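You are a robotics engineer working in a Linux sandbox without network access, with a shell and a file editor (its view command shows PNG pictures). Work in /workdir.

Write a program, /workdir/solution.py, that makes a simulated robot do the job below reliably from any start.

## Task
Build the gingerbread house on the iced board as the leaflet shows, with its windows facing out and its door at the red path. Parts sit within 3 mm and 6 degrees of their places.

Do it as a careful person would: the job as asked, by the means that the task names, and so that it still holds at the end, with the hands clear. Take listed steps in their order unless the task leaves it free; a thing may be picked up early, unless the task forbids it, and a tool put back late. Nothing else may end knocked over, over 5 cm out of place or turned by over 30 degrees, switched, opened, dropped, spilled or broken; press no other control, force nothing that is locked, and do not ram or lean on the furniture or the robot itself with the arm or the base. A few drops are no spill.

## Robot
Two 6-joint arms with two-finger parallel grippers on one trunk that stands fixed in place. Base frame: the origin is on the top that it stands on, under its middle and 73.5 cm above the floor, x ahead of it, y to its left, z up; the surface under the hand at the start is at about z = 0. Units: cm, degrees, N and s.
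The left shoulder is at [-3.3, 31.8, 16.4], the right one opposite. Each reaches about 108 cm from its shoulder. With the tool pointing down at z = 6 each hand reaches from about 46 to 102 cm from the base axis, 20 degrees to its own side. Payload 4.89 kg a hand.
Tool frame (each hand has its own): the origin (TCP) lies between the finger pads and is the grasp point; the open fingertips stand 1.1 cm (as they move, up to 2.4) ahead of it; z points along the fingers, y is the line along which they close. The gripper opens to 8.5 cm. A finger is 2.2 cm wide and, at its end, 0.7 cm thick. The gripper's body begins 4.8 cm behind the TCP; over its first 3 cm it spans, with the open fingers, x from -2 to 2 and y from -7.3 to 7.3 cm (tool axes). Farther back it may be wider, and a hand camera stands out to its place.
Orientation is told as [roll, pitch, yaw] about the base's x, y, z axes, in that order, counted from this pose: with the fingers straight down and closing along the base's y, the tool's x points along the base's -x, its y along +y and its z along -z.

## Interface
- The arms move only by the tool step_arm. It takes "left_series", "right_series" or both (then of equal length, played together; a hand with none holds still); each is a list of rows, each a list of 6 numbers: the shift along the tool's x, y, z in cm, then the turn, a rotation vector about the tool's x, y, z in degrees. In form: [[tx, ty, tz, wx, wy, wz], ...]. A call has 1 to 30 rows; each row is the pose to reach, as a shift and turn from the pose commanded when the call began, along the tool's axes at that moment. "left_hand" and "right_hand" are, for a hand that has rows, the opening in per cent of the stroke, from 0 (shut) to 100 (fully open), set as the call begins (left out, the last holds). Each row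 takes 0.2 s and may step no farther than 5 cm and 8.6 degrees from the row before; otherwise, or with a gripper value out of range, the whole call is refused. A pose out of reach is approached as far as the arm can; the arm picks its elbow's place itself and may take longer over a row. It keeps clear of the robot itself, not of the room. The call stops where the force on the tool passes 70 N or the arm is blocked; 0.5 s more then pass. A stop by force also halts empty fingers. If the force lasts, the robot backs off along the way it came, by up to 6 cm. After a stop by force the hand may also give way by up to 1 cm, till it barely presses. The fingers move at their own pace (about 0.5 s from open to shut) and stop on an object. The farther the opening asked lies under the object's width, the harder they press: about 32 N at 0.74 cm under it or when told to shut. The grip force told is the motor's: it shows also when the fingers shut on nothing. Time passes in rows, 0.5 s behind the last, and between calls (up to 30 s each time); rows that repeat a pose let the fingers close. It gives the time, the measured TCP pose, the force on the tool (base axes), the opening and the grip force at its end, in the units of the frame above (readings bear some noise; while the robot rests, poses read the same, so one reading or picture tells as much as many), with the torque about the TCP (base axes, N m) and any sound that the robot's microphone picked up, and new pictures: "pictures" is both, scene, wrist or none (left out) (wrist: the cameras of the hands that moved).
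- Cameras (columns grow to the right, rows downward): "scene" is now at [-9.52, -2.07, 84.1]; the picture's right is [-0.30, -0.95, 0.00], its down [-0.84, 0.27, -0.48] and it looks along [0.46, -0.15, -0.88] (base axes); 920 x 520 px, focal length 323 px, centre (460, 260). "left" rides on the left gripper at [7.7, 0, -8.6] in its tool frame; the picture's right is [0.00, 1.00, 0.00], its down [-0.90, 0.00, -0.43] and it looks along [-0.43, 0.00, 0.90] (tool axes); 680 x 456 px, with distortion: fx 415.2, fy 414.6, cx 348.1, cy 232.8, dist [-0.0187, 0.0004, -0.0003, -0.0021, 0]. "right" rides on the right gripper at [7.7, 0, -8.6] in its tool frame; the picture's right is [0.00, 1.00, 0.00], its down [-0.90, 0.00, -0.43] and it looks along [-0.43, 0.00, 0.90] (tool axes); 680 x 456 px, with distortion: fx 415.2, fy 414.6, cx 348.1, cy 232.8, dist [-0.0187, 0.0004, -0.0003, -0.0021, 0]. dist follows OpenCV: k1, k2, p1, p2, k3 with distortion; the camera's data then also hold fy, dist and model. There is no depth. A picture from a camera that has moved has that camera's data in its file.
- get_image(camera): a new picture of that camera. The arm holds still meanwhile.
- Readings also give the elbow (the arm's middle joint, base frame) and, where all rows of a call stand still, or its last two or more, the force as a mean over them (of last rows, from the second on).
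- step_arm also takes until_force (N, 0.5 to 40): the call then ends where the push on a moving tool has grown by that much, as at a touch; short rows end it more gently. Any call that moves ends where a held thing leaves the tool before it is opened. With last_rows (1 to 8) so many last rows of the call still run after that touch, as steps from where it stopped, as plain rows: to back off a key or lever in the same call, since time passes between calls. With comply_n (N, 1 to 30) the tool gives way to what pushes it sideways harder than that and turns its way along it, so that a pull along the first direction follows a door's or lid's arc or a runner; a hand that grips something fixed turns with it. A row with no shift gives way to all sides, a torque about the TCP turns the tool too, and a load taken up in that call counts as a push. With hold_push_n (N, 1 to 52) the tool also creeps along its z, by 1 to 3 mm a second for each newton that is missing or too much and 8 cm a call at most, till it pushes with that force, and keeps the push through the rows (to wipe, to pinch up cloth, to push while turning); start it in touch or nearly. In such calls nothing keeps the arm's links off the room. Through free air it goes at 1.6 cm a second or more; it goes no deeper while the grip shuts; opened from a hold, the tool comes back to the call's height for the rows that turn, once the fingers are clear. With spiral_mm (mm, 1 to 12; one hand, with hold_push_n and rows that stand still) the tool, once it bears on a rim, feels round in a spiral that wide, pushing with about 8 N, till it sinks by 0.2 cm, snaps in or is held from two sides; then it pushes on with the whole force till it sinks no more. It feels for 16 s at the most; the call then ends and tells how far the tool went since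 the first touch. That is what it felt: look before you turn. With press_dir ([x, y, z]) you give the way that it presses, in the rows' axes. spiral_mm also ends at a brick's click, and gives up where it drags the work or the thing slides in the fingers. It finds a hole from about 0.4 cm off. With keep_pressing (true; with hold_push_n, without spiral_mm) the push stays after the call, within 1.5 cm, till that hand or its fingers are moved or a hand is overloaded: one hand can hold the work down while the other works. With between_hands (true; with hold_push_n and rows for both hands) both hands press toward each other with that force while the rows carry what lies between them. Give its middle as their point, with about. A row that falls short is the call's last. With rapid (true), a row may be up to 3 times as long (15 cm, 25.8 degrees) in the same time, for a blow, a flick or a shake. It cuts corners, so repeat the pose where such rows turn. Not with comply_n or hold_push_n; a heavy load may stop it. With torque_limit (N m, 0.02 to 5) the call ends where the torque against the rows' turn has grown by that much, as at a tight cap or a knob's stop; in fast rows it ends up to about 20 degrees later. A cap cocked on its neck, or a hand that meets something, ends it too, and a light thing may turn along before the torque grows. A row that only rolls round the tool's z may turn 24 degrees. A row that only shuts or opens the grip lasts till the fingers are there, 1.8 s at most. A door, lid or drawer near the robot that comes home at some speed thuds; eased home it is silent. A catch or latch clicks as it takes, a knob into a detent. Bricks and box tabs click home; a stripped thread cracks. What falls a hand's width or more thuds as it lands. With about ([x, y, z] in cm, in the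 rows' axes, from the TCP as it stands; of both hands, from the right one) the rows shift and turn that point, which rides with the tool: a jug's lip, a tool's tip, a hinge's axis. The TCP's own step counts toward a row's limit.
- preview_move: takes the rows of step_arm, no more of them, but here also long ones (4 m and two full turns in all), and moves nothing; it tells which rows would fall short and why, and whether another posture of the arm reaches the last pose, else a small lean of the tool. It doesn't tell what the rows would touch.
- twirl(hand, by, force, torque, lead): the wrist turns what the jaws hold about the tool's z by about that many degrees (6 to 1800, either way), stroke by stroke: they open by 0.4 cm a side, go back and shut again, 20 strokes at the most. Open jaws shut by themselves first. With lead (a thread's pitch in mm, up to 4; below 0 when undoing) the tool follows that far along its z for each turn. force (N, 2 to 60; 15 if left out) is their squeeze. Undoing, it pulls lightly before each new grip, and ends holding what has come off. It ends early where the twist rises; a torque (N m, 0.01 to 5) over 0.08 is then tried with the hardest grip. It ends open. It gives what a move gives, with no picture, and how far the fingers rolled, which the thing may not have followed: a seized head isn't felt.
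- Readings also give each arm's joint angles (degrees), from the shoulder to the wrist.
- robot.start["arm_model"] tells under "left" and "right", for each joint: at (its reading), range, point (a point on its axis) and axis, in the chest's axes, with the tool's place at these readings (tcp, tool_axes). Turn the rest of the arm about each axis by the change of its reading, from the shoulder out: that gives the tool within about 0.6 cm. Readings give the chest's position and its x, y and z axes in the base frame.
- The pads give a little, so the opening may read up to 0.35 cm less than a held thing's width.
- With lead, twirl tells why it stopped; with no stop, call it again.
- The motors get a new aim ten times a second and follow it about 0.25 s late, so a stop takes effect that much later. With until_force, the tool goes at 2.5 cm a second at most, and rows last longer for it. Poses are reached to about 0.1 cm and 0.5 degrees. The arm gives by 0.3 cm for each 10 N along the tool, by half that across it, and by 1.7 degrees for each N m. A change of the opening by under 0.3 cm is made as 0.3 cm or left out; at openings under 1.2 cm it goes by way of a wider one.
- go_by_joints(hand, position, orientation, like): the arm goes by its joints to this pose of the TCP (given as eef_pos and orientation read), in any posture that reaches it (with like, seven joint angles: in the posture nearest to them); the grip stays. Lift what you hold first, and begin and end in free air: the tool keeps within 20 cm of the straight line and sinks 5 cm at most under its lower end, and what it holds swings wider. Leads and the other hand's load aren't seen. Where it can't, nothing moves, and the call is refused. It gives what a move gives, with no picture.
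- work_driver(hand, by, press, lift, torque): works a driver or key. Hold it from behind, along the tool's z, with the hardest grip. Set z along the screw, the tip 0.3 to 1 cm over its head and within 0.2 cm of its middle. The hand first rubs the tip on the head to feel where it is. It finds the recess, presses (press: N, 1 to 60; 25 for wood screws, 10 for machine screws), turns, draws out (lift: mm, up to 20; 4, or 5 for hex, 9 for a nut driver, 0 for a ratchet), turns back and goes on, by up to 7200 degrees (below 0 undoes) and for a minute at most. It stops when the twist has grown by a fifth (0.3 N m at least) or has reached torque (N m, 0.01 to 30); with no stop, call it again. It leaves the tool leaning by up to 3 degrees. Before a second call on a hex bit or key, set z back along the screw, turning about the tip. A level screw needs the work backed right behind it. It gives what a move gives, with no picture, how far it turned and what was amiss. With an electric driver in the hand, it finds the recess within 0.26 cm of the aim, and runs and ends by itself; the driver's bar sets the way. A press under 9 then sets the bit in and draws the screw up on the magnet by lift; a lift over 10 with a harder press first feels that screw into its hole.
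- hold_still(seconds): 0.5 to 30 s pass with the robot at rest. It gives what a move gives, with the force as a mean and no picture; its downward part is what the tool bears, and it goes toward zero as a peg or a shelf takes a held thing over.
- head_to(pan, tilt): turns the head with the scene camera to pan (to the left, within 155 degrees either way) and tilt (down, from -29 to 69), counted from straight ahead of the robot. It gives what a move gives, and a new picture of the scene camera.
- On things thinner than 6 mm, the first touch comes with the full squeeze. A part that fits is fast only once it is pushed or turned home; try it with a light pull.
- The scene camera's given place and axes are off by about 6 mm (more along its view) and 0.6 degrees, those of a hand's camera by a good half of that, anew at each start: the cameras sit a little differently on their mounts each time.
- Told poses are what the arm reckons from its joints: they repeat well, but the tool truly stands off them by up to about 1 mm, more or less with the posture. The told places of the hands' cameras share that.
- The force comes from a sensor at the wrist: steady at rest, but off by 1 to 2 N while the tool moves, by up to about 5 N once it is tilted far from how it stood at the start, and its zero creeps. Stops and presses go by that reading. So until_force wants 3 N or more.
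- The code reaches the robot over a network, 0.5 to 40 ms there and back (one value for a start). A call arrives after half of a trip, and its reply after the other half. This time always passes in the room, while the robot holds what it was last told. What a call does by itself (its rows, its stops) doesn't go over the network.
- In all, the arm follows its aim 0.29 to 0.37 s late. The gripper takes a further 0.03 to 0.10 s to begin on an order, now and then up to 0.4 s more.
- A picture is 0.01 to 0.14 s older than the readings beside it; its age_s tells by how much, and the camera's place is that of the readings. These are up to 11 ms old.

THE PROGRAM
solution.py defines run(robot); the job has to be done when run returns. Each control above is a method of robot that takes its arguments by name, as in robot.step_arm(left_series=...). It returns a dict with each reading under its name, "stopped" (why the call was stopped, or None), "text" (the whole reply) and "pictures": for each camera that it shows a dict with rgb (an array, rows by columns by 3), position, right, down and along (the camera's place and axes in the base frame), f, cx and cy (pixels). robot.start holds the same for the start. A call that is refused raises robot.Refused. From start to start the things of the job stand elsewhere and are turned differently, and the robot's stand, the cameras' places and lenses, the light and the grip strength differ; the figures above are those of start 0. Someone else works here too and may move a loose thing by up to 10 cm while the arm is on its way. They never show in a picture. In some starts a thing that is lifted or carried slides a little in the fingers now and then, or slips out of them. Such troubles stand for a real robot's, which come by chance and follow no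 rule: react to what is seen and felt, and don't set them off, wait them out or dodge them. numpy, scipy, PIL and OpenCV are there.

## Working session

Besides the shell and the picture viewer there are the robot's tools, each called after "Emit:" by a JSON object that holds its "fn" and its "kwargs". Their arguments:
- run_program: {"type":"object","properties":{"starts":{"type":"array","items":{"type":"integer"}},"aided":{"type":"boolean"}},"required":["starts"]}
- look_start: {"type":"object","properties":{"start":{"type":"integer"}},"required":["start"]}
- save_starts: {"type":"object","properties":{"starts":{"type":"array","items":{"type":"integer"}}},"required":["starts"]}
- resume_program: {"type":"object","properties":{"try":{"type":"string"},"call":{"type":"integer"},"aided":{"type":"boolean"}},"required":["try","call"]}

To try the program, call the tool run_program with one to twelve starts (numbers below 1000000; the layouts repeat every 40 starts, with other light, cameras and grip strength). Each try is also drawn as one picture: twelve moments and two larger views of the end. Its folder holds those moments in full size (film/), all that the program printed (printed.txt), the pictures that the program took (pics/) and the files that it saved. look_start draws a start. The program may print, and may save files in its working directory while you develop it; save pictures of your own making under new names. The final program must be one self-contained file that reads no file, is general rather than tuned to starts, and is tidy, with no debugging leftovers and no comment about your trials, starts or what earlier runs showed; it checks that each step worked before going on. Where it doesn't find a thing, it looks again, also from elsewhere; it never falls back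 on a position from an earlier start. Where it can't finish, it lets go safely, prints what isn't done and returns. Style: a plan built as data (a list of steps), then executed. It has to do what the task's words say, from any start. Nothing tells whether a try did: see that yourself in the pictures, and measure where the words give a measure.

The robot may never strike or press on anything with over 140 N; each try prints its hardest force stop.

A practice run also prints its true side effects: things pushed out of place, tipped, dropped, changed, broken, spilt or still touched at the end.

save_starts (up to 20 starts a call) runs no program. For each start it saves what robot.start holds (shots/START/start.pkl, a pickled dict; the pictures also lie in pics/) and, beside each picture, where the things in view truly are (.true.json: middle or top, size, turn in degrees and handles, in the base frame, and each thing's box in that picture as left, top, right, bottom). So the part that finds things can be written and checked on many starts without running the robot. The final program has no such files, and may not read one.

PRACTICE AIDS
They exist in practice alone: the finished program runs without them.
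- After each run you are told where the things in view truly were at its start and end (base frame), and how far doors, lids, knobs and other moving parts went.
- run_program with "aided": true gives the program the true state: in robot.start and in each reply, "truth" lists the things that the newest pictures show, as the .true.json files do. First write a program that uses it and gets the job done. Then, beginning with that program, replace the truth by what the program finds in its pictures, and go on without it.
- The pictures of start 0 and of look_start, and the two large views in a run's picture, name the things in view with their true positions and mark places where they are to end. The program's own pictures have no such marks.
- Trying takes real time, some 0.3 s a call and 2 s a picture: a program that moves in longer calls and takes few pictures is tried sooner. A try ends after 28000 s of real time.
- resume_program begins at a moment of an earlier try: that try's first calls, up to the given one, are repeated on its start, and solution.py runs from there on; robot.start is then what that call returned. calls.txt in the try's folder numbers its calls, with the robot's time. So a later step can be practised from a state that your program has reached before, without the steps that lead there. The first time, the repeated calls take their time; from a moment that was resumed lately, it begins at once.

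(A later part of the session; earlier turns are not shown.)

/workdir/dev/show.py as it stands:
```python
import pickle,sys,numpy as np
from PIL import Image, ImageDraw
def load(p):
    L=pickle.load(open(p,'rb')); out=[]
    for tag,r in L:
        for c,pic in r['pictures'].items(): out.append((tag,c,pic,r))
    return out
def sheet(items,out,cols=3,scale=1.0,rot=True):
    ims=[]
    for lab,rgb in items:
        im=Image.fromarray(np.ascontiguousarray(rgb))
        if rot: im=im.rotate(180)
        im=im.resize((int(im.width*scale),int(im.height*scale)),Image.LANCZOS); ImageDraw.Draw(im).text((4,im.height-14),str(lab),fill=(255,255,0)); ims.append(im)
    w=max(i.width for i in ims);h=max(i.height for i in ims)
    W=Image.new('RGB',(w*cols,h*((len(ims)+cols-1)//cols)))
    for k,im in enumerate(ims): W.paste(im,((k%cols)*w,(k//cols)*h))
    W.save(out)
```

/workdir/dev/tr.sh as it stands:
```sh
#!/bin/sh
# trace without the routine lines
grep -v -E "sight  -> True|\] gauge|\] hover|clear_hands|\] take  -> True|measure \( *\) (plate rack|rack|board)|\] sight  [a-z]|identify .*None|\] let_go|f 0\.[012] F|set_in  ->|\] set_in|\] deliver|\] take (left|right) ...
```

```bash
cd /workdir && cat src/e_plan.py src/b_kit.py
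```

```text
# ------------------------------------------------------------------ the plan

PINCH = 1.35                        # how far ahead of the TCP the pads take a part
TILTS = (0, 15, -15, 30, -30, 45, -45)


@dataclass(eq=False)
class Grip:
    """How hard the fingers take a part. These parts are brittle: the openings keep the squeeze light."""
    width: float                    # of the part, between the fingers
    squeezes: tuple                 # how far under that the fingers are sent, the gentlest first
    hold: float = 3.0               # the grip force that is enough
    flat: bool = True               # the pads square the part up

    @property
    def opening(self):
        return min(self.width + 2, STROKE)

    @property
    def play(self):
        """In which of the tool's three shifts and three turns the part can sit askew between the pads."""
        return np.array([1, 0, 1, not self.flat, 1, not self.flat], float)


@dataclass(eq=False)
class Grasp:
    grip: Grip
    place: np.ndarray               # the tool's pose in the part's frame
    cost: float


@dataclass(eq=False)
class Kind:
    """How one kind of part is held."""
    name: str
    shape: Shape
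    grasps: list                    # those with which it can be set in
    rescues: list                   # further ones, for when it has fallen
    rest: np.ndarray = None         # how it lies on the table, if it comes loose


@dataclass(eq=False)
class Step:
    name: str
    kind: Kind
    seats: list                     # poses on the board, any of which will do
    depth: float                    # how far it slides in, along its own z
    layer: int                      # later layers lock it in


def from_above(grip, pinches, yaws, tilts, floor=-9.0, frame=np.eye(4)):
    """Grasps with the fingertips above the floor; early pinches and the first tilt cost least."""
    grasps = []
    for (rank, pinch), yaw, tilt in product(enumerate(pinches), yaws, tilts):
        lowest = 1.1 * (np.cos(np.radians(tilt)) + abs(np.sin(np.radians(tilt))))
        place = frame @ shift(*pinch[:2], max(pinch[2], floor + lowest)) @ turn(Z, yaw) @ pose(axes=DOWN)
        grasps.append(Grasp(grip, place @ turn(Y, tilt) @ shift(z=-PINCH), 0.4 * rank + abs(tilt - tilts[0]) / 15))
    return grasps


def by_faces(shape):
    """Grasps of a plate by its faces, from all round its rim."""
    solid, grasps = shape.solids[0], []
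    for angle, aside in product(range(0, 360, 30), (0, -3.3, 3.3)):
        outside = pose(solid.middle) @ turn(Z, angle) @ turn(X, 90) @ shift(aside, 0, -20)
        rays = [solid.hit(apply(outside, (x, 0, 0)), outside[None, :3, 2])[0] for x in (-0.6, 0, 0.6)]
        if np.ptp(np.minimum(rays, 99)) < 1.5 and max(rays) < 99:
            grasps += [Grasp(FACES, solid.frame @ outside @ shift(z=max(rays) + 0.6 - PINCH) @ turn(Z, yaw), 1)
                       for yaw in (0, 180)]
    return grasps


def by_edges(width, middles):
    """Grasps of a plate by two edges, from either face. Each middle has z across the plate and y between the edges."""
    grip = Grip(width, FACES.squeezes if width < 1 else tuple(np.arange(0.08, 0.15 + 0.06 * width, 0.05)))
    return [Grasp(grip, middle @ turn(X, face) @ turn(Z, yaw) @ turn(Y, tilt)
                  @ shift(z=depth - fingertip(width) - 1.1 * abs(np.sin(np.radians(tilt)))), 1.5 - depth + abs(tilt) / 15)
            for middle, face, yaw, tilt, depth in product(middles, (0, 180), (0, 180), (0, 15, -15), (0.05, 0.2, 0.9))]


def plate_kind(name, shape, pinches, edges):
    return Kind(name, shape, from_above(FACES, pinches, (0, 180), TILTS), edges + by_faces(shape))


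def across(height):
    """On an upright plate's middle line, with y from side to side."""
    return shift(z=height) @ UPRIGHT @ turn(Z, 90)


def turns(place, step):
    return [place @ turn(Z, yaw) for yaw in range(0, 360, step)]


FACES = Grip(0.6, (0.14, 0.18))
KNOBS = Grip(1.64, (0.32, 0.4), 4, flat=False)
WAFER_SIDES = Grip(2.2, (0.08, 0.1, 0.12, 0.14, 0.16, 0.18), 1.2)
CHIMNEY_SIDES = Grip(2.0, (0.14, 0.17), 2)
CANDY = Grip(2.2, (0.45, 0.7), 7, flat=False)
LYING = shift(z=1.1) @ turn(X, 95)
ON_ITS_SIDE = [shift(z=0.75) @ turn(Y, angle) for angle in (90, -90)]

WALLS = plate_kind("wall", WALL, [(0, 0, 4.9), (0, 0, 5.5), (2, 0, 4.9), (-2, 0, 4.9)],
                   by_edges(6.0, [shift(x, 0, 3) @ UPRIGHT for x in (-4.8, -2.3, 2.3, 4.8)]))
BACKS = plate_kind("window gable", WINDOW_GABLE, [(0, 0, 7.2), (0, 0, 7.9)], by_edges(0.6, [across(10.7)]))
FRONTS = plate_kind("door gable", DOOR_GABLE, [(0, 0, 6.8), (0, 0, 7.6), (0, 0, 8.4)], by_edges(0.6, [across(10.5)]))
TREES = plate_kind("tree", TREE, [(0, 0, 4.6), (0, 0, 3.8)], by_edges(1.6, [across(0.05)]))
ROOFS = Kind("roof", ROOF,
             [replace(grasp, cost=grasp.cost + abs(grasp.place[1, 1]))
              for grasp in from_above(KNOBS, [(KNOB, 0, 1.85)], range(0, 360, 15), TILTS[:5], 0.75)],
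             by_edges(6.8, [shift(0, y, 0.3) @ turn(Z, 90) for y in (-4.7, -2.4, 2.4, 4.7)]) + by_faces(ROOF), shift())
WAFERS = Kind("wafer", WAFER,
              from_above(WAFER_SIDES, [(0, y, 1.35) for y in (0, 1.5, -1.5, 3, -3)], (90, -90), TILTS + (60, -60), 0.25),
              from_above(WAFER_SIDES, [(0, y, 1.35) for y in (4.8, -4.8)], (90, -90), (45, -45, 60, -60, 72, -72), 0.25)
              + from_above(WAFER_SIDES, [(0, y, 1.35) for y in (0, 3, -3)], (90, -90), TILTS, 0.25, shift(z=1.5) @ turn(Y, 180))
              + [grasp for grip in [replace(WAFER_SIDES, width=1.5)] for frame in ON_ITS_SIDE
                 for grasp in from_above(grip, [(0, y, 0.3) for y in (4, -4)], (90, -90), TILTS, frame=frame)], shift())
CHIMNEYS = Kind("chimney", CHIMNEY, from_above(CHIMNEY_SIDES, [(0, 0, 1.95)], range(0, 360, 90), TILTS),
                from_above(CHIMNEY_SIDES, [(0, 0, 1.3)], range(0, 360, 90), (90, -90, 60, -60, 120, -120, 150, -150, 180)),
                shift())
LOLLIPOPS = Kind("lollipop", LOLLIPOP,
                 from_above(CANDY, [(0, 0, 1.7)], [-90], (50, 60, 40, 30), frame=inverse(LYING))
                 + from_above(CANDY, [(0, 0, 1.7)], (-120, -90, -60, 60, 90, 120), TILTS[:5], frame=inverse(LYING)),
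                 from_above(CANDY, [(0, 0, 1.7)], range(0, 360, 30), TILTS + (60, -60), frame=inverse(LYING)), LYING)

GROUND = shift(z=FLOOR)
PLAN = [
    Step("left wall", WALLS, [GROUND @ shift(x=-3.6) @ turn(Z, -90)], 0.7, 0),
    Step("right wall", WALLS, [GROUND @ shift(x=3.6) @ turn(Z, 90)], 0.7, 0),
    Step("window gable", BACKS, [GROUND @ shift(y=4) @ turn(Z, 180)], 6.0, 1),
    Step("door gable", FRONTS, [GROUND @ shift(y=-4)], 6.0, 1),
    Step("left roof", ROOFS, [GROUND @ slope_frame(-1) @ shift(x=-KNOB)], 1.0, 2),
    Step("right roof", ROOFS, [GROUND @ slope_frame(1) @ shift(x=-KNOB)], 1.0, 2),
    Step("ridge wafer", WAFERS, turns(GROUND @ shift(z=9.55), 180), 2.75, 3),
    Step("chimney", CHIMNEYS, [GROUND @ shift(0, 4, 11.05)], 1.25, 4),
    Step("left tree", TREES, turns(GROUND @ shift(-9, -4.5), 180), 0.7, 4),
    Step("right tree", TREES, turns(GROUND @ shift(9, 3), 180), 0.7, 4),
    Step("lollipop", LOLLIPOPS, turns(GROUND @ shift(8.5, -5.8, STICK), 15), 0.7, 4),
]

# What the racks hold, and where.
SLOTS = {
    PLATE_RACK: [(kind, shift(0, y, 0.4)) for kind, y in zip((WALLS, WALLS, FRONTS, BACKS), (-9, -3, 3, 9))],
    TREE_RACK: [(TREES, shift(x, 0, 0.4)) for x in (0, -6.8)],
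}
SLOT_DEPTH = 1.2
TOLERANCE = (0.24, 4.5)             # how far off a part may look, and still count as in its place

# Where the arms do not go before the bench has been seen.
UNSEEN_ROOM = [((-200, 52.5, 0), (200, 99, 200)), ((62, -200, 0), (99, 200, 200)),
               ((10, -200, 0), (62, 200, 15)), ((34, -200, 0), (62, 200, 28))]

# The bench as counted from the plate rack: the room's walls, the other set and its leaflet, and the kit's area.
KEEP_OUT = [((-200, -150, 0), (-86, 60, 200)), ((-200, 37, 0), (200, 60, 200)),
            ((-86, -22, 0), (-15, 37, 14.5)), ((-86, 13, 0), (-20, 37, 28))]
UNSEEN_LEAFLET = ((-20, 8, 0), (70, 37, 28))
KIT_AREA = ((-12, -42), (62, 34))


# ------------------------------------------------------------------- the kit

# Each colour's brightness, redness and blueness: logarithms, counted from the table's.
COLOURS = {
    "table": (-0.15, 0, 0), "white": (0.2, 0.15, -0.135), "dark": (-0.95, 0.07, -0.05),
    "brown": (-0.7, 0.55, -0.51), "wood": (-0.2, 0.31, -0.36), "pink": (-0.25, 0.52, 0.04),
    "red": (-1.15, 0.85, -0.08), "green": (-0.45, -0.38, -0.66), "orange": (-0.15, 0.65, -1.0),
    "yellow": (-0.35, 0.38, -0.95),
}
COLOUR = {name: index for index, name in enumerate(COLOURS)}

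UPRIGHT = turn(X, 90)               # stands an outline on its foot, its face toward -y
SLOPE = 40.0                        # of the roof
APEX = 5.0 + 5.4 * np.tan(np.radians(SLOPE))
FLOOR = 1.4                         # height of the grooves' floor
TAB = 4.08                          # from a gable's apex to the middle of its tabs
KNOB = -0.31                        # from a roof's middle to its holes and knob, toward the eave
STICK = 4.3                         # from the lollipop's middle to its tip


@dataclass(eq=False)
class Shape:
    """What a thing looks like, and the room that it takes."""
    solids: list
    key: str                        # the colours to seek it by
    spot: tuple                     # the middle of those colours
    area: tuple                     # the least and most of them that a view from above shows
    blocks: list                    # (low corner, high corner, frame) of boxes that hold it
    period: float = 360             # it looks the same after this turn about z


def block(half_x, half_y, low, high, x=0.0, y=0.0, frame=np.eye(4)):
    return np.array([x - half_x, y - half_y, low]), np.array([x + half_x, y + half_y, high]), frame


def plate(colour, loops, half=0.3, sharp=True):
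    return Prism(colour, loops, -half, half, UPRIGHT, sharp)


def icing(colour, outline, height=0.04):
    """A picture on the face of an upright plate."""
    return Prism(colour, [outline], 0.3, 0.3 + height, UPRIGHT, sharp=False)


def window(half, x, z):
    return [icing("white", rectangle(half, half, x, z), 0.06),
            icing("yellow", rectangle(half - 0.17, half - 0.17, x, z), 0.07)]


def ribbon(points, half):
    points = np.asarray(points, float)
    along = unit(np.gradient(points, axis=0))
    return np.vstack([points + along[:, ::-1] * [half, -half], (points - along[:, ::-1] * [half, -half])[::-1]])


def slope_frame(side):
    """On a gable's slope at its tab: x down the slope, z out of it."""
    return turn(Z, 90 - 90 * side) @ shift(z=APEX) @ turn(Y, SLOPE) @ shift(x=TAB)


def wall_shape():
    outline = mirrored([(5.8, 0), (5.8, 6), (4.5, 6), (4.35, 5.7), (4.35, 2.77), (3.65, 2.77),
                        (3.65, 5.7), (3.5, 6)])
    solids = [plate("brown", [outline]), icing("white", rectangle(3.25, 0.15, 0, 1.3), 0.1),
              *window(0.97, -1.7, 3.25), *window(0.97, 1.7, 3.25)]
    return Shape(solids, "brown", (0, 0, 3), (5, 150), [block(5.8, 0.3, 0, 6)])


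def gable_shape(height, front):
    tab = apply(slope_frame(1), [(0.6, 0, 0), (0.6, 0, 0.75), (0.37, 0, 1), (-0.37, 0, 1),
                                 (-0.6, 0, 0.75), (-0.6, 0, 0)])[:, ::2]
    outline = mirrored([(3.1, 0), (3.25, 0.35), (3.25, 2.8), (3.95, 2.8), (3.95, 0.35), (4.1, 0), (5.4, 0),
                        (5.4, 5), *map(tuple, tab), (0.3, APEX - 0.25), (0.3, height - 0.2), (0.15, height)])
    trim = icing("white", ribbon([(-4.1, 5), (0, 8.5), (4.1, 5)], 0.2), 0.1)
    blocks = [block(5.4, 0.3, 0, 5), block(0.3, 0.3, 5, height)]
    for side in (1, -1):
        blocks += [block(3.5, 0.3, -4, 0, -0.55, frame=slope_frame(side)),
                   block(0.6, 0.3, 0, 1, frame=slope_frame(side))]
    return Shape([plate("brown", [outline]), trim, *front], "brown", (0, 0, 4), (5, 200), blocks)


def roof_shape():
    holes = [rectangle(0.68, 0.41, KNOB, y) for y in (-4, 4)]
    along = np.linspace(-5.45, 5.45, 25)
    wave = 0.7 * np.abs(np.sin(along * np.pi / 1.817))
    solids = [Prism("brown", [rectangle(3.4, 5.78), *holes], 0, 0.6),
              Prism("green", [ellipse(0.78, 0.78, KNOB, corners=10)], 0.6, 1.6, sharp=False),
              Ball("green", 0.74, (KNOB, 0, 1.5), sharp=False)]
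    solids += [Prism("white", [ribbon(np.c_[x + wave, along], 0.09)], 0.6, 0.74, sharp=False)
               for x in (-2.66, 0.94, 2.34)]
    blocks = [block(3.4, 5.8, 0, 0.6), block(0.8, 0.8, 0.6, 2.2, KNOB)]
    return Shape(solids, "green", (KNOB, 0, 1.5), (0.8, 9), blocks)


def wafer_shape():
    solids = [Prism("pink", [rectangle(1.1, 5.6), rectangle(0.4, 0.4, 0, 4), rectangle(0.4, 0.4, 0, -4)], 0, 1.5)]
    solids += [Ball("white", 0.22, (0, 0.8 * i, 1.5), sharp=False) for i in range(-3, 4)]
    return Shape(solids, "pink", (0, 0, 1), (6, 70), [block(1.1, 5.6, 0, 1.5)], 180)


def chimney_shape():
    solids = [Prism("red", [rectangle(1, 1)], 0, 2.6), Prism("white", [rounded(1.03, 1.03, 0.2, 2)], 2.6, 2.95)]
    return Shape(solids, "red pink", (0, 0, 1.2), (0.4, 16), [block(1, 1, 0, 3)], 90)


def tree_shape():
    crown = [(2.1, 1.35), (1.05, 3.15), (1.65, 3.15), (0.62, 4.8), (1.2, 4.8), (0, 6.6)]
    solids = [plate("brown", [mirrored([(0.8, 0), (0.8, 1.35), *crown])], 0.31)]
    solids += [Prism("green", [mirrored(crown)], face - 0.001, face + 0.001, UPRIGHT, sharp=False) for face in (-0.31, 0.31)]
    blocks = [block(2.1, 0.3, 1.35, 3.5), block(1.3, 0.3, 0, 6.6)]
    return Shape(solids, "green", (0, 0, 3.3), (1, 25), blocks, 180)


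def lollipop_shape():
    solids = [Ball("orange", 1.15), Prism("white", [ellipse(1.15, 1.15)], -0.15, 0.19),
              Prism("white", [ellipse(0.22, 0.22, corners=10)], -STICK, -1)]
    return Shape(solids, "orange", (0, 0, 0), (0.8, 12), [block(0.9, 0.9, -1, 1), block(0.25, 0.25, -STICK, -1)])


def board_shape():
    half = 0.4
    quarter = [(3.6 - half, 4 + half), (3.6 - half, 5.875), (3.6 + half, 5.875), (3.6 + half, 4 + half),
               (5.53, 4 + half), (5.53, 4 - half), (3.6 + half, 4 - half)]
    grooves = mirrored(quarter + [(x, -y) for x, y in reversed(quarter)])
    loops = [rounded(11.8, 8.3, 2), grooves, rectangle(3.6 - half, 4 - half), rectangle(0.885, half, -9, -4.5),
             rectangle(0.885, half, 9, 3), ellipse(0.29, 0.29, 8.5, -5.8, 8)]
    solids = [Prism("dark", [rectangle(12.5, 9)], 0, FLOOR, sharp=False), Prism("white", loops, 2.02, 2.08),
              Prism(None, loops, FLOOR, 2.02, sharp=False)]       # the icing's sides may be light or in shade
    solids += [Prism("red", [ellipse(0.81, 0.455, x, y)], 2.08, 2.14)
               for x, y in ((0, -5.2), (-0.3, -6.4), (0.2, -7.6))]
    return Shape(solids, "white", (0, 0, 2), (100, np.inf), [block(12.5, 9, 0, 2.1)])


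def leaflet_shape():
    lean = shift(y=-9.65) @ turn(X, -27)
    solids = [Prism("white", [rectangle(21, 0.15, 0, 0.15)], 0, 29.7, lean)]
    blocks = [block(21, 0.3, 0, 29.7, y=0.3, frame=lean), block(21, 9.65, 0, 0.4),
              block(21, 5, 0, 18, y=4.65), block(21, 7, 0, 9, y=2.65)]
    return Shape(solids, "white", tuple(apply(lean, (0, 0, 4))), (150, np.inf), blocks)


def rack_shape(outline, holes, key, spot, area):
    solids = [Prism("wood", [outline, *holes], 0.4, 1.6), Prism("wood", [outline], 0, 0.4)]
    return Shape(solids, key, spot, area, [block(*outline.max(0), 0, 1.6)])


def loaded(holder, contents):
    """The shape of a rack or the board with parts, given as (shape, pose), on it."""
    whole = replace(holder, solids=list(holder.solids), blocks=list(holder.blocks))
    for shape, place in contents:
        whole.blocks += [(low, high, place @ frame) for low, high, frame in shape.blocks]
        for solid in shape.solids:
            whole.solids.append(copy(solid))
            whole.solids[-1].frame = place @ solid.frame
    return whole


WALL, ROOF, WAFER, CHIMNEY = wall_shape(), roof_shape(), wafer_shape(), chimney_shape()
TREE, LOLLIPOP, BOARD, LEAFLET = tree_shape(), lollipop_shape(), board_shape(), leaflet_shape()
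SMALL = TREE, LOLLIPOP              # the fingers hide most of these
ARCH = mirrored([(1, 0), (1, 0.68), (0.85, 0.85), (0.5, 0.97), (0, 1)])
DOOR_GABLE = gable_shape(11.0, [icing("white", ARCH * [1.42, 3.9] + [0, 0.85], 0.06),
                                icing("red", ARCH * [1.22, 3.72] + [0, 0.85], 0.07),
                                icing("white", ellipse(0.6, 0.6, 0, 6.3, 8), 0.06)])
WINDOW_GABLE = gable_shape(12.3, window(1.5, 0, 4.15))
PLATE_RACK = rack_shape(rounded(6.6, 10.5, 0.5, 2), [rectangle(6, 0.4, 0, y) for y in (-9, -3, 3, 9)],
                        "brown wood", (0, 0, 2), (15, np.inf))
TREE_RACK = rack_shape(rounded(8.9, 1.5, 0.5, 2), [rectangle(0.9, 0.37, x) for x in (0, -6.8)],
                       "green", (0, 0, 3.7), (1, 25))


def finger_solids(width):
    """The fingers as the hand's camera sees them, drawn a little large."""
    tip, pad = fingertip(width) + 0.25, width / 2
    outline = np.array([(pad - 0.05, tip), (pad + 1, tip), (pad + 1.7, tip - 0.6), (pad + 1.7, tip - 4),
                        (pad + 3.8, tip - 4.2), (8, -8), (pad - 0.05, -8)])
    knuckle = np.array([(pad + 0.1, tip - 4), (pad + 3.8, tip - 4.2), (8, -8), (0, -8), (0, -5),
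                        (min(pad, 1.5), -5)])
    sideways = pose(axes=np.c_[Y, Z, X])
    return [Prism(None, [loop * [side, 1]], -half, half, sideways)
            for side in (1, -1) for loop, half in ((outline, 1.3), (knuckle, 2.0))]


def fingertip(width):
    """How far the fingertips stand ahead of the TCP at this opening."""
    return np.interp(width, [0, 2.1, 4.2, 6.4, 8.5], [2.45, 2.45, 2.25, 1.85, 1.15])
```

```bash
cd /workdir && sed -n 376,428p runs/034_start3/trace.txt | cut -c1-170 | sed 's/^ *//' | tail -28; echo; sed -n 297,346p runs/034_start15/trace.txt | cut -c1-170| sed 's/^ *//' | tail -32; sed -n 50,62p runs/034_start3/trace.txt | cut -c1-250; cat dev/lib.py
```

```text
[188 581s]   TRUE held off (tool) [ 0.35 -0.06  0.18] yaw -93.0 tilt 42 vs <34.90,-15.57,11.17 h-90.2 t40.1>
[188 581s] measure () board -> (<34.98,-9.76,-0.06 h-90.6 t0.1> 0.63) 
[188 581s] post_watcher left roof <34.93,-13.13,8.05 h-90.5 t40.0>
[191 606s] post_watcher  -> right cpu5.6
[191 606s] measure () board -> (<34.92,-9.72,-0.06 h-90.4 t0.1> 0.89) 
[192 607s]   TRUE held off (tool) [ 0.3  -0.06  0.25] yaw -93.0 tilt 42 vs <34.93,-15.54,11.15 h-90.2 t40.1>
[192 607s] gauge left roof ( ) 0.20
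[192 607s] fit_held  -> (<34.95,-15.24,10.97 h-93.1 t42.0> 0.88) 
[193 608s]   TRUE held off (tool) [ 0.06  0.   -0.09] yaw -91.0 tilt 40 vs <34.88,-15.73,11.17 h-90.9 t39.9>
[194 615s]   . left w 1.54 f 5.9 F [0.1, -0.6, -0.2] z 11.74  
[194 615s]   TRUE held off (tool) [ 0.04 -0.07 -0.08] yaw -91.0 tilt 40 vs <34.95,-13.24,8.17 h-90.4 t39.9>
[195 616s]   . left w 1.54 f 5.9 F [0.2, -1.6, 0.6] z 11.67  
[195 616s]   TRUE held off (tool) [ 0.04 -0.04 -0.05] yaw -91.0 tilt 40 vs <34.94,-13.13,8.10 h-90.3 t40.1>
[195 616s] lower left roof <34.93,-13.13,8.05 h-90.5 t40.0> [-0.01 -0.64  0.77] .. -> 0.04 
[195 616s] let_go left 
[196 618s]   . left w 3.07 f 0.0 F [0.0, -1.0, 0.2] z 11.67  
[198 621s] measure () board -> (<34.94,-9.70,-0.06 h-90.4 t0.1> 0.89) 
[199 622s] set_in  -> ( ) cpu6.6
[199 622s] measure ( ) roof -> (<34.95,-13.16,7.94 h-90.2 t41.1> 0.87) 
[199 622s] measure () roof -> (<34.95,-13.17,7.94 h-90.2 t41.1> 0.36) 
[199 622s] measure () roof -> (<34.95,-13.17,7.94 h-90.2 t41.1> 0.93) 
[199 622s] sits ( ) roof -> False 
[199 622s] do right roof
[199 622s] clear_hands 
[199 622s] retrieve roof
[207 653s] seek  -> (<34.96,-6.32,8.02 h89.8 t40.0> 0.63) cpu1.1
[207 653s] NOTED roof <34.96,-6.32,8.02 h89.8 t40.0> askew True depth 0.0 (array([0.04, 0.01, 0.04]), 90.0, 40)
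[207 653s] inspect 

[153 508s]   . left w 2.04 f 0.0 F [1.5, -0.6, 0.6] z 3.38  
[154 509s]   . left w 1.56 f 9.5 F [1.5, -0.8, 0.6] z 3.38  
[155 511s]   TRUE held off (tool) [-0.02  0.05 -0.03] yaw -145.0 tilt 0 vs <17.35,-31.10,2.96 h-145.6 t0.1>
[155 511s] take  -> True 
[155 511s] deliver left roof roof<41.80,-18.28,8.13 h-89.2 t40.0>
[155 511s] set_in left roof roof<41.80,-18.28,8.13 h-89.2 t40.0>
[155 511s] hover left roof roof<41.80,-18.28,8.13 h-89.2 t40.0>
[156 514s]   TRUE held off (tool) [0.01 0.05 0.02] yaw -89.0 tilt 40 vs <41.87,-20.74,11.15 h-89.1 t39.8>
[156 514s] measure () board -> (<41.66,-15.00,-0.01 h-88.8 t0.1> 0.68) 
[156 514s] post_watcher left roof <41.74,-18.37,8.09 h-88.9 t40.0>
[157 516s]   . right w 8.52 f 0.1 F [0.6, 0.7, -0.7] z 41.01  
[158 545s]   TRUE held off (tool) [0.01 0.06 0.02] yaw -89.0 tilt 40 vs <41.87,-20.75,11.14 h-89.1 t39.8>
[158 545s] gauge left roof () 0.20
[158 545s] fit_held  -> (<41.85,-20.75,11.16 h-88.5 t40.2> 0.91) 
[159 546s]   TRUE held off (tool) [0.04 0.04 0.01] yaw -89.0 tilt 40 vs <41.80,-20.94,11.14 h-89.1 t39.8>
[160 552s]   . left w 1.56 f 10.3 F [2.7, -1.1, -2.5] z 11.19  
[160 552s]   TRUE held off (tool) [ 0.02  0.02 -0.01] yaw -89.0 tilt 40 vs <41.81,-18.50,8.34 h-88.9 t40.3>
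[161 554s]   . left w 1.56 f 9.8 F [3.6, -1.7, -2.1] z 10.96  
[161 554s]   TRUE held off (tool) [-0.05  0.03 -0.04] yaw -88.0 tilt 40 vs <41.74,-18.37,8.11 h-88.4 t40.3>
[161 554s] lower left roof <41.74,-18.37,8.09 h-88.9 t40.0> [ 0.01 -0.64  0.77] .. -> 0.02 
[161 554s] let_go left 
[162 555s]   . left w 3.09 f 0.1 F [3.3, -1.2, -2.0] z 10.95  
[163 558s] set_in  -> () cpu28.2
[163 558s] measure () roof -> (<41.73,-18.36,8.05 h-89.2 t39.9> 0.97) 
[163 558s] measure () roof -> (<41.73,-18.36,8.05 h-89.2 t39.9> 0.97) 
[163 558s] sits () roof -> False 
[163 558s] do right roof
[163 558s] clear_hands 
[163 558s] retrieve roof
[164 559s]   . left w 8.52 f 0.0 F [2.9, -0.3, -2.2] z 16.76  
[170 582s] seek  -> (<41.74,-11.55,8.06 h90.8 t40.1> 0.70) cpu1.1
[170 582s] NOTED roof <41.74,-11.55,8.06 h90.8 t40.1> askew True depth 0.0 (array([ 0.07,  0.05, -0.  ]), 91.0, 40)
    [31 122s]   . right w 2.59 f 0.1 F [0.0, 0.2, 0.6] z 6.55  
    [32 124s]   . right w 1.31 f 0.0 F [0.0, 0.1, 0.6] z 6.55  
    [33 125s]   . right w 0.61 f 4.7 F [0.4, -0.2, 0.5] z 6.54  
    [34 127s]   TRUE held off (tool) [ 0.11  0.02 -0.  ] yaw -90.0 tilt 0 vs <23.43,11.61,4.60 h-89.8 t0.3>
  [34 127s] take  -> True 
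  [34 127s] deliver right wall wall<34.99,-6.13,1.38 h179.5 t0.1>
    [34 127s] set_in right wall wall<34.99,-6.13,1.38 h179.5 t0.1>
      [34 127s] hover right wall wall<34.99,-6.13,1.38 h179.5 t0.1>
        [35 132s]   . right w 0.45 f 0.0 F [-0.3, 0.6, 0.0] z 11.24 stopped in row 22 (right hand): the held thing left the tool; the comm 
        [35 132s]   SOUND heard: thud
        [35 132s]   TRUE held off (tool) [-0.26 -0.89  3.37] yaw 179.0 tilt 18 vs <34.94,-6.11,5.07 h179.7 t0.2>
      [35 132s] SETBACK in hover the right arm was stopped on its way
[35 132s] do left wall
import sys,glob,json,pickle,time,os
for f in sorted(glob.glob('/workdir/src/*.py')): exec(compile(open(f).read(),f,'exec'))
from PIL import Image, ImageDraw
sys.path.insert(0,'/workdir/dev')
from show import load, sheet
np.set_printoptions(precision=3,suppress=True,linewidth=170)
SH={'iced stone board':BOARD,'gingerbread wall':WALL,'door gable':DOOR_GABLE,'window gable':WINDOW_GABLE,'gingerbread roof':ROOF,'pink ridge wafer':WAFER,'red chimney':CHIMNEY,'biscuit tree':TREE,'orange lollipop':LOLLIPOP,'gingerbread leaflet':LEAFLET}
def things(t): return t['things'] if isinstance(t,dict) else t
def start_truth(s):
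    out={}
    for f in glob.glob(f'/workdir/shots/{s}/pics/*.true.json'):
        for t in things(json.load(open(f))): out[(t['name'],tuple(t['centre']))]=t
    return list(out.values())
def tpose(t):
    sh=SH[t['name']]; c=np.array(t['centre'],float)
    if sh is LOLLIPOP: return None
    return pose([c[0],c[1],t['foot_top_z'][0]])@turn(Z,t['yaw'])
def draw(pic,scene,scale=2,box=None,marks=True):
    im=np.clip(pic.rgb,0,255).astype('u1'); im=cv2.resize(im,None,fx=scale,fy=scale,interpolation=cv2.INTER_CUBIC)
    for k,(sh,T) in enumerate(scene):
        P,px,n,a,b=borders(pic,sh,T,[(s.solids,t) for j,(s,t) in enumerate(scene) if j!=k])
        if not len(P): continue
        off,ok=find_borders(pic,px,n,a,b,2)
        for p,o,g in zip(px,off,ok):
            cv2.circle(im,tuple(np.rint((p+.5)*scale-.5).astype(int)),1,(0,255,0) if g and abs(o)<1.2 else (255,0,255),-1)
    if box is not None: im=im[int(box[1]*scale):int(box[3]*scale),int(box[0]*scale):int(box[2]*scale)]
    return im
def crop_box(pic,sh,T,pad=25):
    o=pic.pixels(apply(T,corners(sh))); return np.r_[np.maximum(o.min(0)-pad,0),np.minimum(o.max(0)+pad,pic.size)]
COLS=np.array([(90,130,200),(255,255,255),(60,60,60),(140,70,20),(220,180,110),(255,130,200),(220,0,0),(0,200,0),(255,140,0),(255,255,0)])
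def classmap(p): return (p.chances().astype('f4')@COLS).clip(0,255).astype('u1')
def tool_of(r,side): return pose(r[side+'_eef_pos'],Rotation.from_euler('xyz',r[side+'_orientation'],degrees=True).as_matrix()@DOWN)
def wpic(d,mount=None,tint=None):
    tag,c,pic,r=d; p=Picture(pic); p.tool=tool_of(r,c)
    if mount is not None: p.camera=p.tool@mount
    if tint is not None: p.tint=tint
    p.cover=[(finger_solids(r[c+'_grip_width']),p.tool)]
    return p
SH.update({'plate rack':PLATE_RACK,'tree rack':TREE_RACK})
class Run:
    def __init__(s,name): s.L={e['call']:e for e in pickle.load(open(f'/workdir/runs/{name}/log.pkl','rb'))}
    def pic(s,c):
        e=s.L[c]; side,d=next(iter(e['pics'].items())); d=dict(d,rgb=cv2.imdecode(d['rgb'],1)); p=Picture(d); p.raw=d['rgb']; p.side=side
        if side!='scene':
            n=s.L.get(c+1,e); p.tool=tool_of(e['state'],side); p.camera=p.tool@e['mounts'][side]
            if n['tints'][side] is not None: p.tint=n['tints'][side]
            p.cover=[(finger_solids(e['state'][side+'_grip_width']),p.tool)]
        return p
    def scene(s,c): return [(SH[n],T) for n,T,h in s.L[c]['things']]
    def withpics(s,a=0,b=9999): return [c for c,e in s.L.items() if e['pics'] and a<=c<=b]
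    def truth(s,c):
        t=s.L[c]['state'].get('truth'); return things(t) if t else []
class FakeRobot0:
    def __init__(s,n): s.start=pickle.load(open(f'/workdir/shots/{n}/start.pkl','rb'))
def restore(R,c,n=0):
    """A Builder in the state logged at call c (parts held by racks or board are given their true holders)."""
    b=Builder(FakeRobot0(n)); e=R.L[c]; b.link.state=dict(e['state'],pictures={}); S=b.site; S.bench=e['bench']
    for a in b.arms: a.mount=e['mounts'][a.side]; a.calibrated=True
    for name,T,h in e['things']:
        sh=SH[name]; S.things.append(Thing(sh,T,None,next((s.kind for s in PLAN if s.kind.shape is sh),None)))
    for t,(name,T,h) in zip(S.things,e['things']):
        if h: t.holder=b.arms[h=='right'] if h in('left','right') else S.all(SH[h])[0]; t.put(T)
    return b
```

```bash
cd /workdir && cat src/d_motion.py
```

```text
# ------------------------------------------------------- arms and free space

JOINT_LIMITS = np.array([[-170, -95, 14, -66, 12, -175], [170, 112, 159, 273, 168, 175]])
PARKED = {"left": (0, -15, 90, 75, 90, 0), "right": (-160, -10, 90, 80, 90, 0)}
STROKE = 8.48
CEILING = 50                        # the tool keeps under the head
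MAST = np.vstack([np.linspace((0, 0, 10, 2.2), (-16, 0, 80, 2.2), 30), np.linspace((-10, 0, 9, 2), (5.5, 0, 9, 2), 9),
                  [(0, 0, 0, 4.8), (0, 0, 4, 4.3)]])
GRIPPER_BODY = np.array([(0, y, -7, 2.1) for y in (-2.2, 0, 2.2)] + [(0, 0, -12.5, 4.3), (0, 0, -17, 4.6)]
                        + [(-4.1, y, z, 1.8) for y in (-0.7, 0.7) for z in (-9.6, -11.3)]
                        + [(5.2, 0, -11.5, 1), (7.9, 0, -10, 2)])


def hand_balls(width):
    """Balls (x, y, z, radius) in the tool's frame that hold the gripper and its camera."""
    tip, pad = fingertip(width), width / 2
    top = [np.interp(width, [0, 2.1, 4.2, 8.5], values) for values in ([5.8, 6.15, 6.4, 6.5], [-6.35, -6.95, -7.5, -8.9])]
    finger = [(x, pad + 0.35, tip - back, 0.37) for x in (-0.74, 0.74) for back in (0.37, 1.2, 2.4)]
    finger += [(0, pad + 0.7, tip - back, 0.7) for back in (1.2, 2.4, 3.6)]
    finger += [(x, *knuckle, 0.65) for x in (-1.2, 0, 1.2) for knuckle in np.linspace((pad + 2.75, tip - 5), top, 6)]
    return np.vstack([finger, np.multiply(finger, [1, -1, 1, 1]), GRIPPER_BODY])


def load_balls(shape, place):
    """Balls in the tool's frame over a held thing."""
    points = [apply(place @ frame, list(product(*(np.linspace(a, b, int((b - a) / 3) + 2) for a, b in zip(low, high)))))
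              for low, high, frame in shape.blocks]
    return np.c_[np.vstack(points), np.full(sum(map(len, points)), 0.1)]


def carried(tools, balls):
    """Balls of the tool's frame in the base frame, for each pose of the tool."""
    places = balls[:, :3] @ tools[:, :3, :3].transpose(0, 2, 1) + tools[:, None, :3, 3]
    return np.concatenate([places, np.broadcast_to(balls[:, 3:], (*places.shape[:2], 1))], 2)


def ball_gap(balls, others):
    """For each pose, the least gap between two sets of balls."""
    first, second = balls[..., :3], np.swapaxes(others[..., :3], -1, -2)
    squares = (first ** 2).sum(-1)[..., None] - 2 * first @ second + (second ** 2).sum(-2)[..., None, :]
    return (np.sqrt(np.abs(squares)) - balls[..., 3:] - others[..., None, :, 3]).min((1, 2))


def block_gap(balls, blocks):
    """For each pose, the least gap between balls and any of the blocks, each in its own measure; at most 9."""
    gap = np.minimum(4 * (balls[..., 2] - balls[..., 3]).min(1), 9)        # the table may be grazed
    bounds = list(product(*zip((balls[..., :3] - balls[..., 3:]).min((0, 1)), (balls[..., :3] + balls[..., 3:]).max((0, 1)))))
    for low, high, frame, measure in blocks:
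        back = inverse(frame)
        points = apply(back, bounds)
        if np.maximum(low - points.max(0), points.min(0) - high).max() > measure * gap.max():
            continue
        gap = np.minimum(gap, (block_distance(apply(back, balls[..., :3]), low, high) - balls[..., 3]).min(1) / measure)
    return gap


def span(change):
    """How large a change of the joint angles is; the outer joints count for less."""
    return np.abs(change * np.array([1, 1, 1, 0.6, 0.5, 0.3])).max(-1)


class Linkage:
    """One arm's geometry, with the elbow up."""

    def __init__(self, side):
        self.sign = 1 if side == "right" else -1
        self.shoulder = np.array([6, -42 * self.sign, 16.39])

    def chain(self, joints):
        """For rows of joint angles: the tool's poses, the sideways axis, the elbow and the wrist's joints."""
        swing, lift, bend, nod, lean, roll = np.radians(np.atleast_2d(joints)).T[..., None]
        ahead = np.cos(swing) * X + self.sign * np.sin(swing) * Y
        aside = self.sign * np.cross(Z, ahead)
        pitch = lift + bend - nod
        out = ahead * np.cos(pitch) - Z * np.sin(pitch)
        tool_z = aside * np.cos(lean) - (Z * np.cos(pitch) + ahead * np.sin(pitch)) * np.sin(lean)
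        tool_x = -out * np.cos(roll) - self.sign * np.cross(tool_z, out) * np.sin(roll)
        elbow = self.shoulder + 42.5 * (ahead * np.sin(lift) + Z * np.cos(lift))
        first = elbow + 39.2 * (ahead * np.sin(lift + bend) + Z * np.cos(lift + bend))
        second = first + 13.4 * aside
        third = second + 10 * out
        tools = np.tile(np.eye(4), (len(out), 1, 1))
        tools[:, :3] = np.stack([tool_x, np.cross(tool_z, tool_x), tool_z, third + 24.2 * tool_z], 2)
        return tools, aside, elbow, first, second, third

    def joints(self, tools):
        """The joint angles for poses of the tool; not a number where a pose is out of reach."""
        tools = np.reshape(tools, (-1, 4, 4))
        tool_x, tool_z = tools[:, :3, 0], tools[:, :3, 2]
        wrist = tools[:, :3, 3] - 24.2 * tool_z - self.shoulder
        with np.errstate(invalid="ignore"):
            swing = self.sign * np.arctan2(wrist[:, 1], wrist[:, 0]) - np.arcsin(13.4 / np.hypot(*wrist.T[:2]))
            swing = (swing + np.pi) % (2 * np.pi) - np.pi
            ahead = np.cos(swing)[:, None] * X + self.sign * np.sin(swing)[:, None] * Y
            lean = np.arccos(np.clip(self.sign * (np.cross(Z, ahead) * tool_z).sum(1), -1, 1))
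            pitch = np.arctan2(-(tool_z * ahead).sum(1), -tool_z[:, 2])
            out = ahead * np.cos(pitch)[:, None] - Z * np.sin(pitch)[:, None]
            far, high = ((wrist - 10 * out) * ahead).sum(1), (wrist - 10 * out)[:, 2]
            bend = np.arccos((far ** 2 + high ** 2 - 42.5 ** 2 - 39.2 ** 2) / (2 * 42.5 * 39.2))
            lift = np.arctan2(far, high) - np.arctan2(39.2 * np.sin(bend), 42.5 + 39.2 * np.cos(bend))
            roll = np.arctan2(-self.sign * (np.cross(tool_z, out) * tool_x).sum(1), -(out * tool_x).sum(1))
        return np.degrees([swing, lift, bend, lift + bend - pitch, lean, roll]).T

    def balls(self, joints):
        """The tool's poses, and balls over the arm: base and upper arm, forearm, wrist."""
        tools, aside, elbow, first, second, third = self.chain(joints)

        def limb(start, end, radius, count):
            places = np.linspace(start, end, count, axis=1)
            return np.concatenate([places, np.full((*places.shape[:2], 1), radius)], 2)

        shoulder = np.broadcast_to(self.shoulder, elbow.shape)
        upper = [limb(shoulder - 14 * Z, shoulder + Z, 6.8, 4), limb(shoulder + 5 * aside, shoulder + 15 * aside, 6.5, 3),
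                 limb(shoulder + 13.8 * aside, elbow + 13.8 * aside, 5.5, 10), limb(elbow + 15 * aside, elbow, 6.3, 4)]
        wrist = [limb(first - aside, second, 4.4, 5), limb(second, third, 4.4, 3),
                 limb(third - tools[:, :3, 2], third + 4 * tools[:, :3, 2], 4.4, 2)]
        return tools, np.hstack(upper), limb(elbow + 0.7 * aside, first + 0.7 * aside, 4.4, 10), np.hstack(wrist)


class Space:
    """Tells how freely one arm stands among blocks and the rest of the robot."""

    def __init__(self, linkage, blocks, rest):
        self.linkage, self.blocks, self.rest = linkage, blocks, rest

    def gap(self, joints, width, load=None):
        """For each row of joint angles, the room left round the hand; links and joints keep a reserve."""
        joints = np.atleast_2d(joints)
        gaps = np.minimum(joints - JOINT_LIMITS[0], JOINT_LIMITS[1] - joints).min(1) / 3 - 0.7
        gaps[np.isnan(gaps)] = -99
        good = gaps > 0
        if good.any():
            tools, upper, fore, wrist = self.linkage.balls(joints[good])
            hand = carried(tools, hand_balls(width) if load is None else np.vstack([hand_balls(width), load]))
            links = np.hstack([upper[:, 10:], fore, wrist])
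            off_axis = np.hypot(*(wrist[:, 7, :2] - self.linkage.shoulder[:2]).T)
            gaps[good] = np.min([gaps[good], block_gap(hand, self.blocks), block_gap(links, self.blocks) - 1,
                                 CEILING - tools[:, 2, 3], 2 * (off_axis - 15.5),
                                 ball_gap(np.hstack([upper[:, 5:], fore, wrist, hand]), self.rest) - 1.4,
                                 ball_gap(np.hstack([wrist, hand]), upper[:, :15]) - 2.3,
                                 ball_gap(hand, fore) - 2.3], axis=0)
        return gaps

    def route(self, start, goal, width, load=None, trail=()):
        """Joint angles to pass on a free way: straight, over things, back along the trail or round them; else None."""
        ends = np.array([start, goal])
        room = self.gap(ends, width, load)

        def passable(first, last, clearance=1.8):
            """The way has to keep well clear, less so just at its ends."""
            joints = np.linspace(first, last, int(span(last - first) / 1.2) + 2)
            wanted = np.minimum((room + 0.1 * span(joints[:, None] - ends)).min(1) - 0.15, clearance)
            return all((self.gap(joints[some], width, load) >= wanted[some]).all()
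                       for some in (slice(None, None, 7), slice(None)))

        tools, chance = self.linkage.chain(ends)[0], np.random.default_rng(0)
        ways = [[start, goal]]
        for height in tools[:, 2, 3].min() + np.array([3, 6, 10, 15, 22, 30, 38]):
            over = self.linkage.joints([shift(z=max(height - tool[2, 3], 0)) @ tool for tool in tools])
            ways += [] if np.isnan(over).any() else [[start, *over, goal]]
        for clearance, way in [*product((3.2, 1.8), ways), *[(0.5, [start, *trail[::-1], goal])] * (len(trail) > 0)]:
            if all(passable(*leg, clearance) for leg in zip(way, way[1:])):
                return way
        trees = [[[start]], [[goal]]]           # ways that grow from both ends till they meet
        for index in range(500):
            own, opposite = trees[index % 2], trees[1 - index % 2]
            way = own[chance.integers(len(own)) * (index % 6 > 1)]
            new = way[-1] + chance.uniform(5, 30) * chance.normal([0, -0.3, 0, -0.2, 0, 0], 0.7)
            if passable(way[-1], new):
                own.append(way + [new])
                for rest in sorted(opposite, key=lambda rest: span(rest[-1] - new))[:3]:
                    if passable(new, rest[-1]):
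                        return (own[-1] + rest[::-1])[::1 - 2 * (index % 2)]
        return None


class Arm:
    """Moves one arm and takes its camera's pictures."""

    def __init__(self, link, side):
        self.link, self.side, self.linkage = link, side, Linkage(side)
        self.latest = Picture(link.robot.start["pictures"][side])
        self.mount = inverse(self.tool) @ self.latest.camera
        self.calibrated = False
        self.trail = []                     # the joint angles by which it came to watch the other hand
        self.table = (0, None)              # the most table that a picture has shown, and its tone

    def reading(self, name):
        return np.array(self.link.state[f"{self.side}_{name}"], float)

    @property
    def tool(self):
        turned = Rotation.from_euler("xyz", self.reading("orientation"), degrees=True)
        return pose(self.reading("eef_pos"), turned.as_matrix() @ DOWN)

    pose = tool                             # as the holder of a part

    @property
    def joints(self):
        joints = self.linkage.joints(self.tool)[0]
        return np.delete(self.reading("joint angles"), 2) if np.isnan(joints).any() else joints

    @property
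    def width(self):
        return float(self.reading("grip_width"))

    def body(self, joints):
        tools, *links = self.linkage.balls(joints)
        return np.hstack([*links, carried(tools, hand_balls(self.width))])[0]

    def cover(self):
        """The arm as it hides things from the other hand's camera."""
        balls = np.vstack([self.linkage.balls(self.joints)[3][0], carried(self.tool[None], GRIPPER_BODY)[0]])
        return [(finger_solids(self.width), self.tool), ([Ball(None, ball[3], ball[:3]) for ball in balls], np.eye(4))]

    def follow(self, poses, width=None, look=False, **options):
        """Plays poses of the tool, one a row; tells whether it got through them."""
        poses = list(poses) + [poses[-1]] * (2 if look else 0)
        if width is not None:
            options[f"{self.side}_hand"] = float(np.clip(100 * width / STROKE, 0, 100))
        while poses:
            back, rows = inverse(self.tool), []
            while poses and len(rows) < 30 and (not rows or np.linalg.norm(rows[-1][3:]) < 140):
                rows.append(to_row(back @ poses.pop(0)).tolist())
            options["pictures"] = "wrist" if look and not poses else "none"
            reply = self.link.call("step_arm", **{f"{self.side}_series": rows}, **options)
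            if reply["stopped"] or "out of reach" in reply["text"]:
                return False
        return True

    def line(self, goal, step=4.0, start=None):
        start = self.tool if start is None else start
        row = to_row(inverse(start) @ goal)
        count = int(max(np.linalg.norm(row[:3]) / step, np.linalg.norm(row[3:]) / min(7, 4 * step))) + 1
        return [start @ from_row(row * (i + 1) / count) for i in range(count)]

    def sweep(self, stations, step=4.2):
        """Poses of the tool as the joints go evenly from station to station."""
        poses = []
        for first, last in zip(stations, stations[1:]):
            tools = self.linkage.chain(np.linspace(first, last, 40))[0]
            steps = np.array([apart(a, b) for a, b in zip(tools, tools[1:])]) / [step, 1.7 * step]
            effort = np.r_[0, np.maximum(steps.max(1), np.abs(last - first).max() / 39 / 9 + 1e-9).cumsum()]
            shares = np.interp(np.linspace(0, effort[-1], int(effort[-1]) + 2)[1:], effort, np.linspace(0, 1, 40))
            poses += list(self.linkage.chain(first + np.r_[shares, 1][:, None] * (last - first))[0])
        return poses

    def grip(self, width, look=False):
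        self.follow([self.tool] * 2, width, look)

    def holds(self, grip):
        return self.reading("finger_force") >= 0.3 * grip.hold

    def back_off(self, distance):
        self.follow(self.line(self.tool @ shift(z=-distance), 1.5), look=True)

    def picture(self):
        """What the hand's camera shows now."""
        if self.side not in self.link.state["pictures"]:
            self.link.call("step_arm", **{f"{self.side}_series": [[0.0] * 6] * 2}, pictures="wrist")
        self.latest = Picture(self.link.state["pictures"][self.side])
        self.table = max((self.latest.table, self.latest.tint), self.table, key=lambda seen: seen[0])
        self.latest.tint = self.table[1]
        return self.view_from(self.tool)

    def view_from(self, tool):
        """The latest picture as if it were taken with the tool there."""
        picture = copy(self.latest)
        picture.arm, picture.tool, picture.camera = self, tool, tool @ self.mount
        picture.cover = [(finger_solids(self.width), tool)]
        return picture


class Link:
    """The robot and its latest reply."""

    def __init__(self, robot):
        self.robot, self.state = robot, robot.start

    def call(self, control, **arguments):
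        try:
            self.state = getattr(self.robot, control)(**arguments)
        except self.robot.Refused as refusal:
            raise Setback(f"the robot refused a move: {refusal}")
        return self.state
```

```bash
cd /workdir && dev/tr.sh 034_start9 190 | grep -n -E "roof|SOUND|SETBACK|NOTED|do " | grep -v "measure" | sed -n 14,80p | cut -c1-200
```

```text
140:[130 384s] roof -> (<19.59,-83.10,0.00 h-138.2 t0.0> 0.00) 
141:[130 384s] relocate roof
142:[132 388s] roof -> (<19.53,-83.15,0.00 h-138.2 t0.0> 0.05) 
146:[132 388s] do left roof
147:[132 388s] choose left roof -> (Move(1.03 right roof <12.03,-83.51,-0.11 h-145.8 t0.2> grasp1.64<-0.31,0.00,3.20 h90.0 t0.0> to roof<42.04,-53.59,8.10 h90.4 t40.0>)) cpu1.2
148:[134 394s] roof -> (<12.02,-83.52,-0.03 h-145.8 t0.0> 0.93) 
149:[135 397s] roof -> (<12.02,-83.48,-0.03 h-145.9 t0.0> 0.91) 
150:[136 401s] roof -> (<12.01,-83.49,-0.03 h-145.8 t0.1> 0.89) 
161:[145 427s] lower right roof <42.10,-53.59,8.15 h90.6 t39.9> [-0. 0.64 0.77] .. -> -0.03 
162:[147 430s] roof -> (<42.04,-53.57,8.11 h91.2 t40.3> 0.88) 
163:[147 430s] roof -> (<42.03,-53.57,8.11 h91.2 t40.3> 0.88) 
164:[147 430s] sits () roof -> False 
165:[147 430s] do left roof
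166:[147 430s] retrieve roof
168:[155 462s] NOTED roof <42.03,-53.57,8.03 h91.1 t41.6> left roof (array([-0.01, -0.06, 0.05]), 91.0, 40)
169:[155 462s] do right roof
170:[155 462s] choose right roof -> (Move(1.75 right roof <17.07,-67.18,-0.05 h117.7 t0.1> grasp1.64<-0.31,0.35,3.40 h-90.0 t15.0> to roof<42.16,-60.31,8.14 h-89.6 t40.1>)) 
171:[158 478s] roof -> (<17.03,-67.15,0.00 h117.8 t0.0> 0.98) 
172:[159 480s] roof -> (<17.03,-67.14,-0.02 h117.7 t0.0> 0.96) 
173:[160 484s] roof -> (<17.03,-67.16,-0.02 h117.7 t0.0> 0.88) 
185:[172 514s] lower right roof <42.16,-60.36,8.14 h-89.1 t39.9> [ 0.01 -0.64 0.77] .. -> -0.03 
186:[176 520s] roof -> (<42.16,-60.39,8.05 h-89.0 t41.0> 0.81) 
187:[176 520s] roof -> (<42.16,-60.39,8.06 h-89.0 t41.0> 0.68) 
188:[176 520s] roof -> (<42.16,-60.39,8.05 h-89.0 t40.9> 0.96) 
189:[176 520s] sits ( ) roof -> True 
190:[176 520s] NOTED roof <42.16,-60.36,8.14 h-89.1 t39.9> right roof (array([-0.07, -0.03, -0.08]), -89.0, 40)
191:[176 520s] do ridge wafer
211:[196 577s] NOTED wafer <42.13,-56.97,10.94 h90.5 t0.1> ridge wafer (array([-0.03, 0.07, 0.01]), -89.0, 0)
212:[196 577s] do chimney
233:[216 630s] NOTED chimney <46.09,-56.96,12.45 h-89.4 t0.1> chimney (array([-0.09, -0.04, -0.05]), 91.0, 0)
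234:[216 630s] do left tree
252:[234 677s] NOTED tree <37.51,-48.01,1.40 h-89.3 t0.1> left tree (array([-0.01, -0.09, -0. ]), -89.0, 0)
253:[234 677s] do right tree
342:[306 806s] SETBACK in set_in the tree does not go in
343:[306 806s] do right tree
356:[319 847s] NOTED tree <45.34,-77.94,1.01 h-170.3 t85.7> askew True depth 0.0 (array([0. , 0. , 0.05]), 9.0, 86)
370:[325 872s] SETBACK in choose found no way to reach the tree
371:[325 872s] do right tree
372:[325 872s] SETBACK in choose found no way to reach the tree
373:[325 872s] do right tree
374:[325 872s] SETBACK in choose found no way to reach the tree
375:[325 872s] do right tree
376:[325 872s] SETBACK in choose found no way to reach the tree
377:[325 872s] do right tree
378:[325 872s] SETBACK in choose found no way to reach the tree
379:[325 872s] do right tree
380:[325 872s] SETBACK in choose found no way to reach the tree
381:[325 872s] do right tree
382:[325 872s] SETBACK in choose found no way to reach the tree
383:[325 872s] do right tree
384:[325 872s] SETBACK in choose found no way to reach the tree
385:[325 872s] do right tree
386:[325 872s] SETBACK in choose found no way to reach the tree
387:[325 872s] do right tree
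388:[325 872s] SETBACK in choose found no way to reach the tree
389:[325 872s] do right tree
390:[325 872s] SETBACK in choose found no way to reach the tree
392:[329 885s] VERDICT ['right roof off 4.72 tilt 27 yaw 1', 'right tree off 15.72 tilt 86 yaw 82', 'lollipop off 18.04 tilt 90 yaw 0']
```

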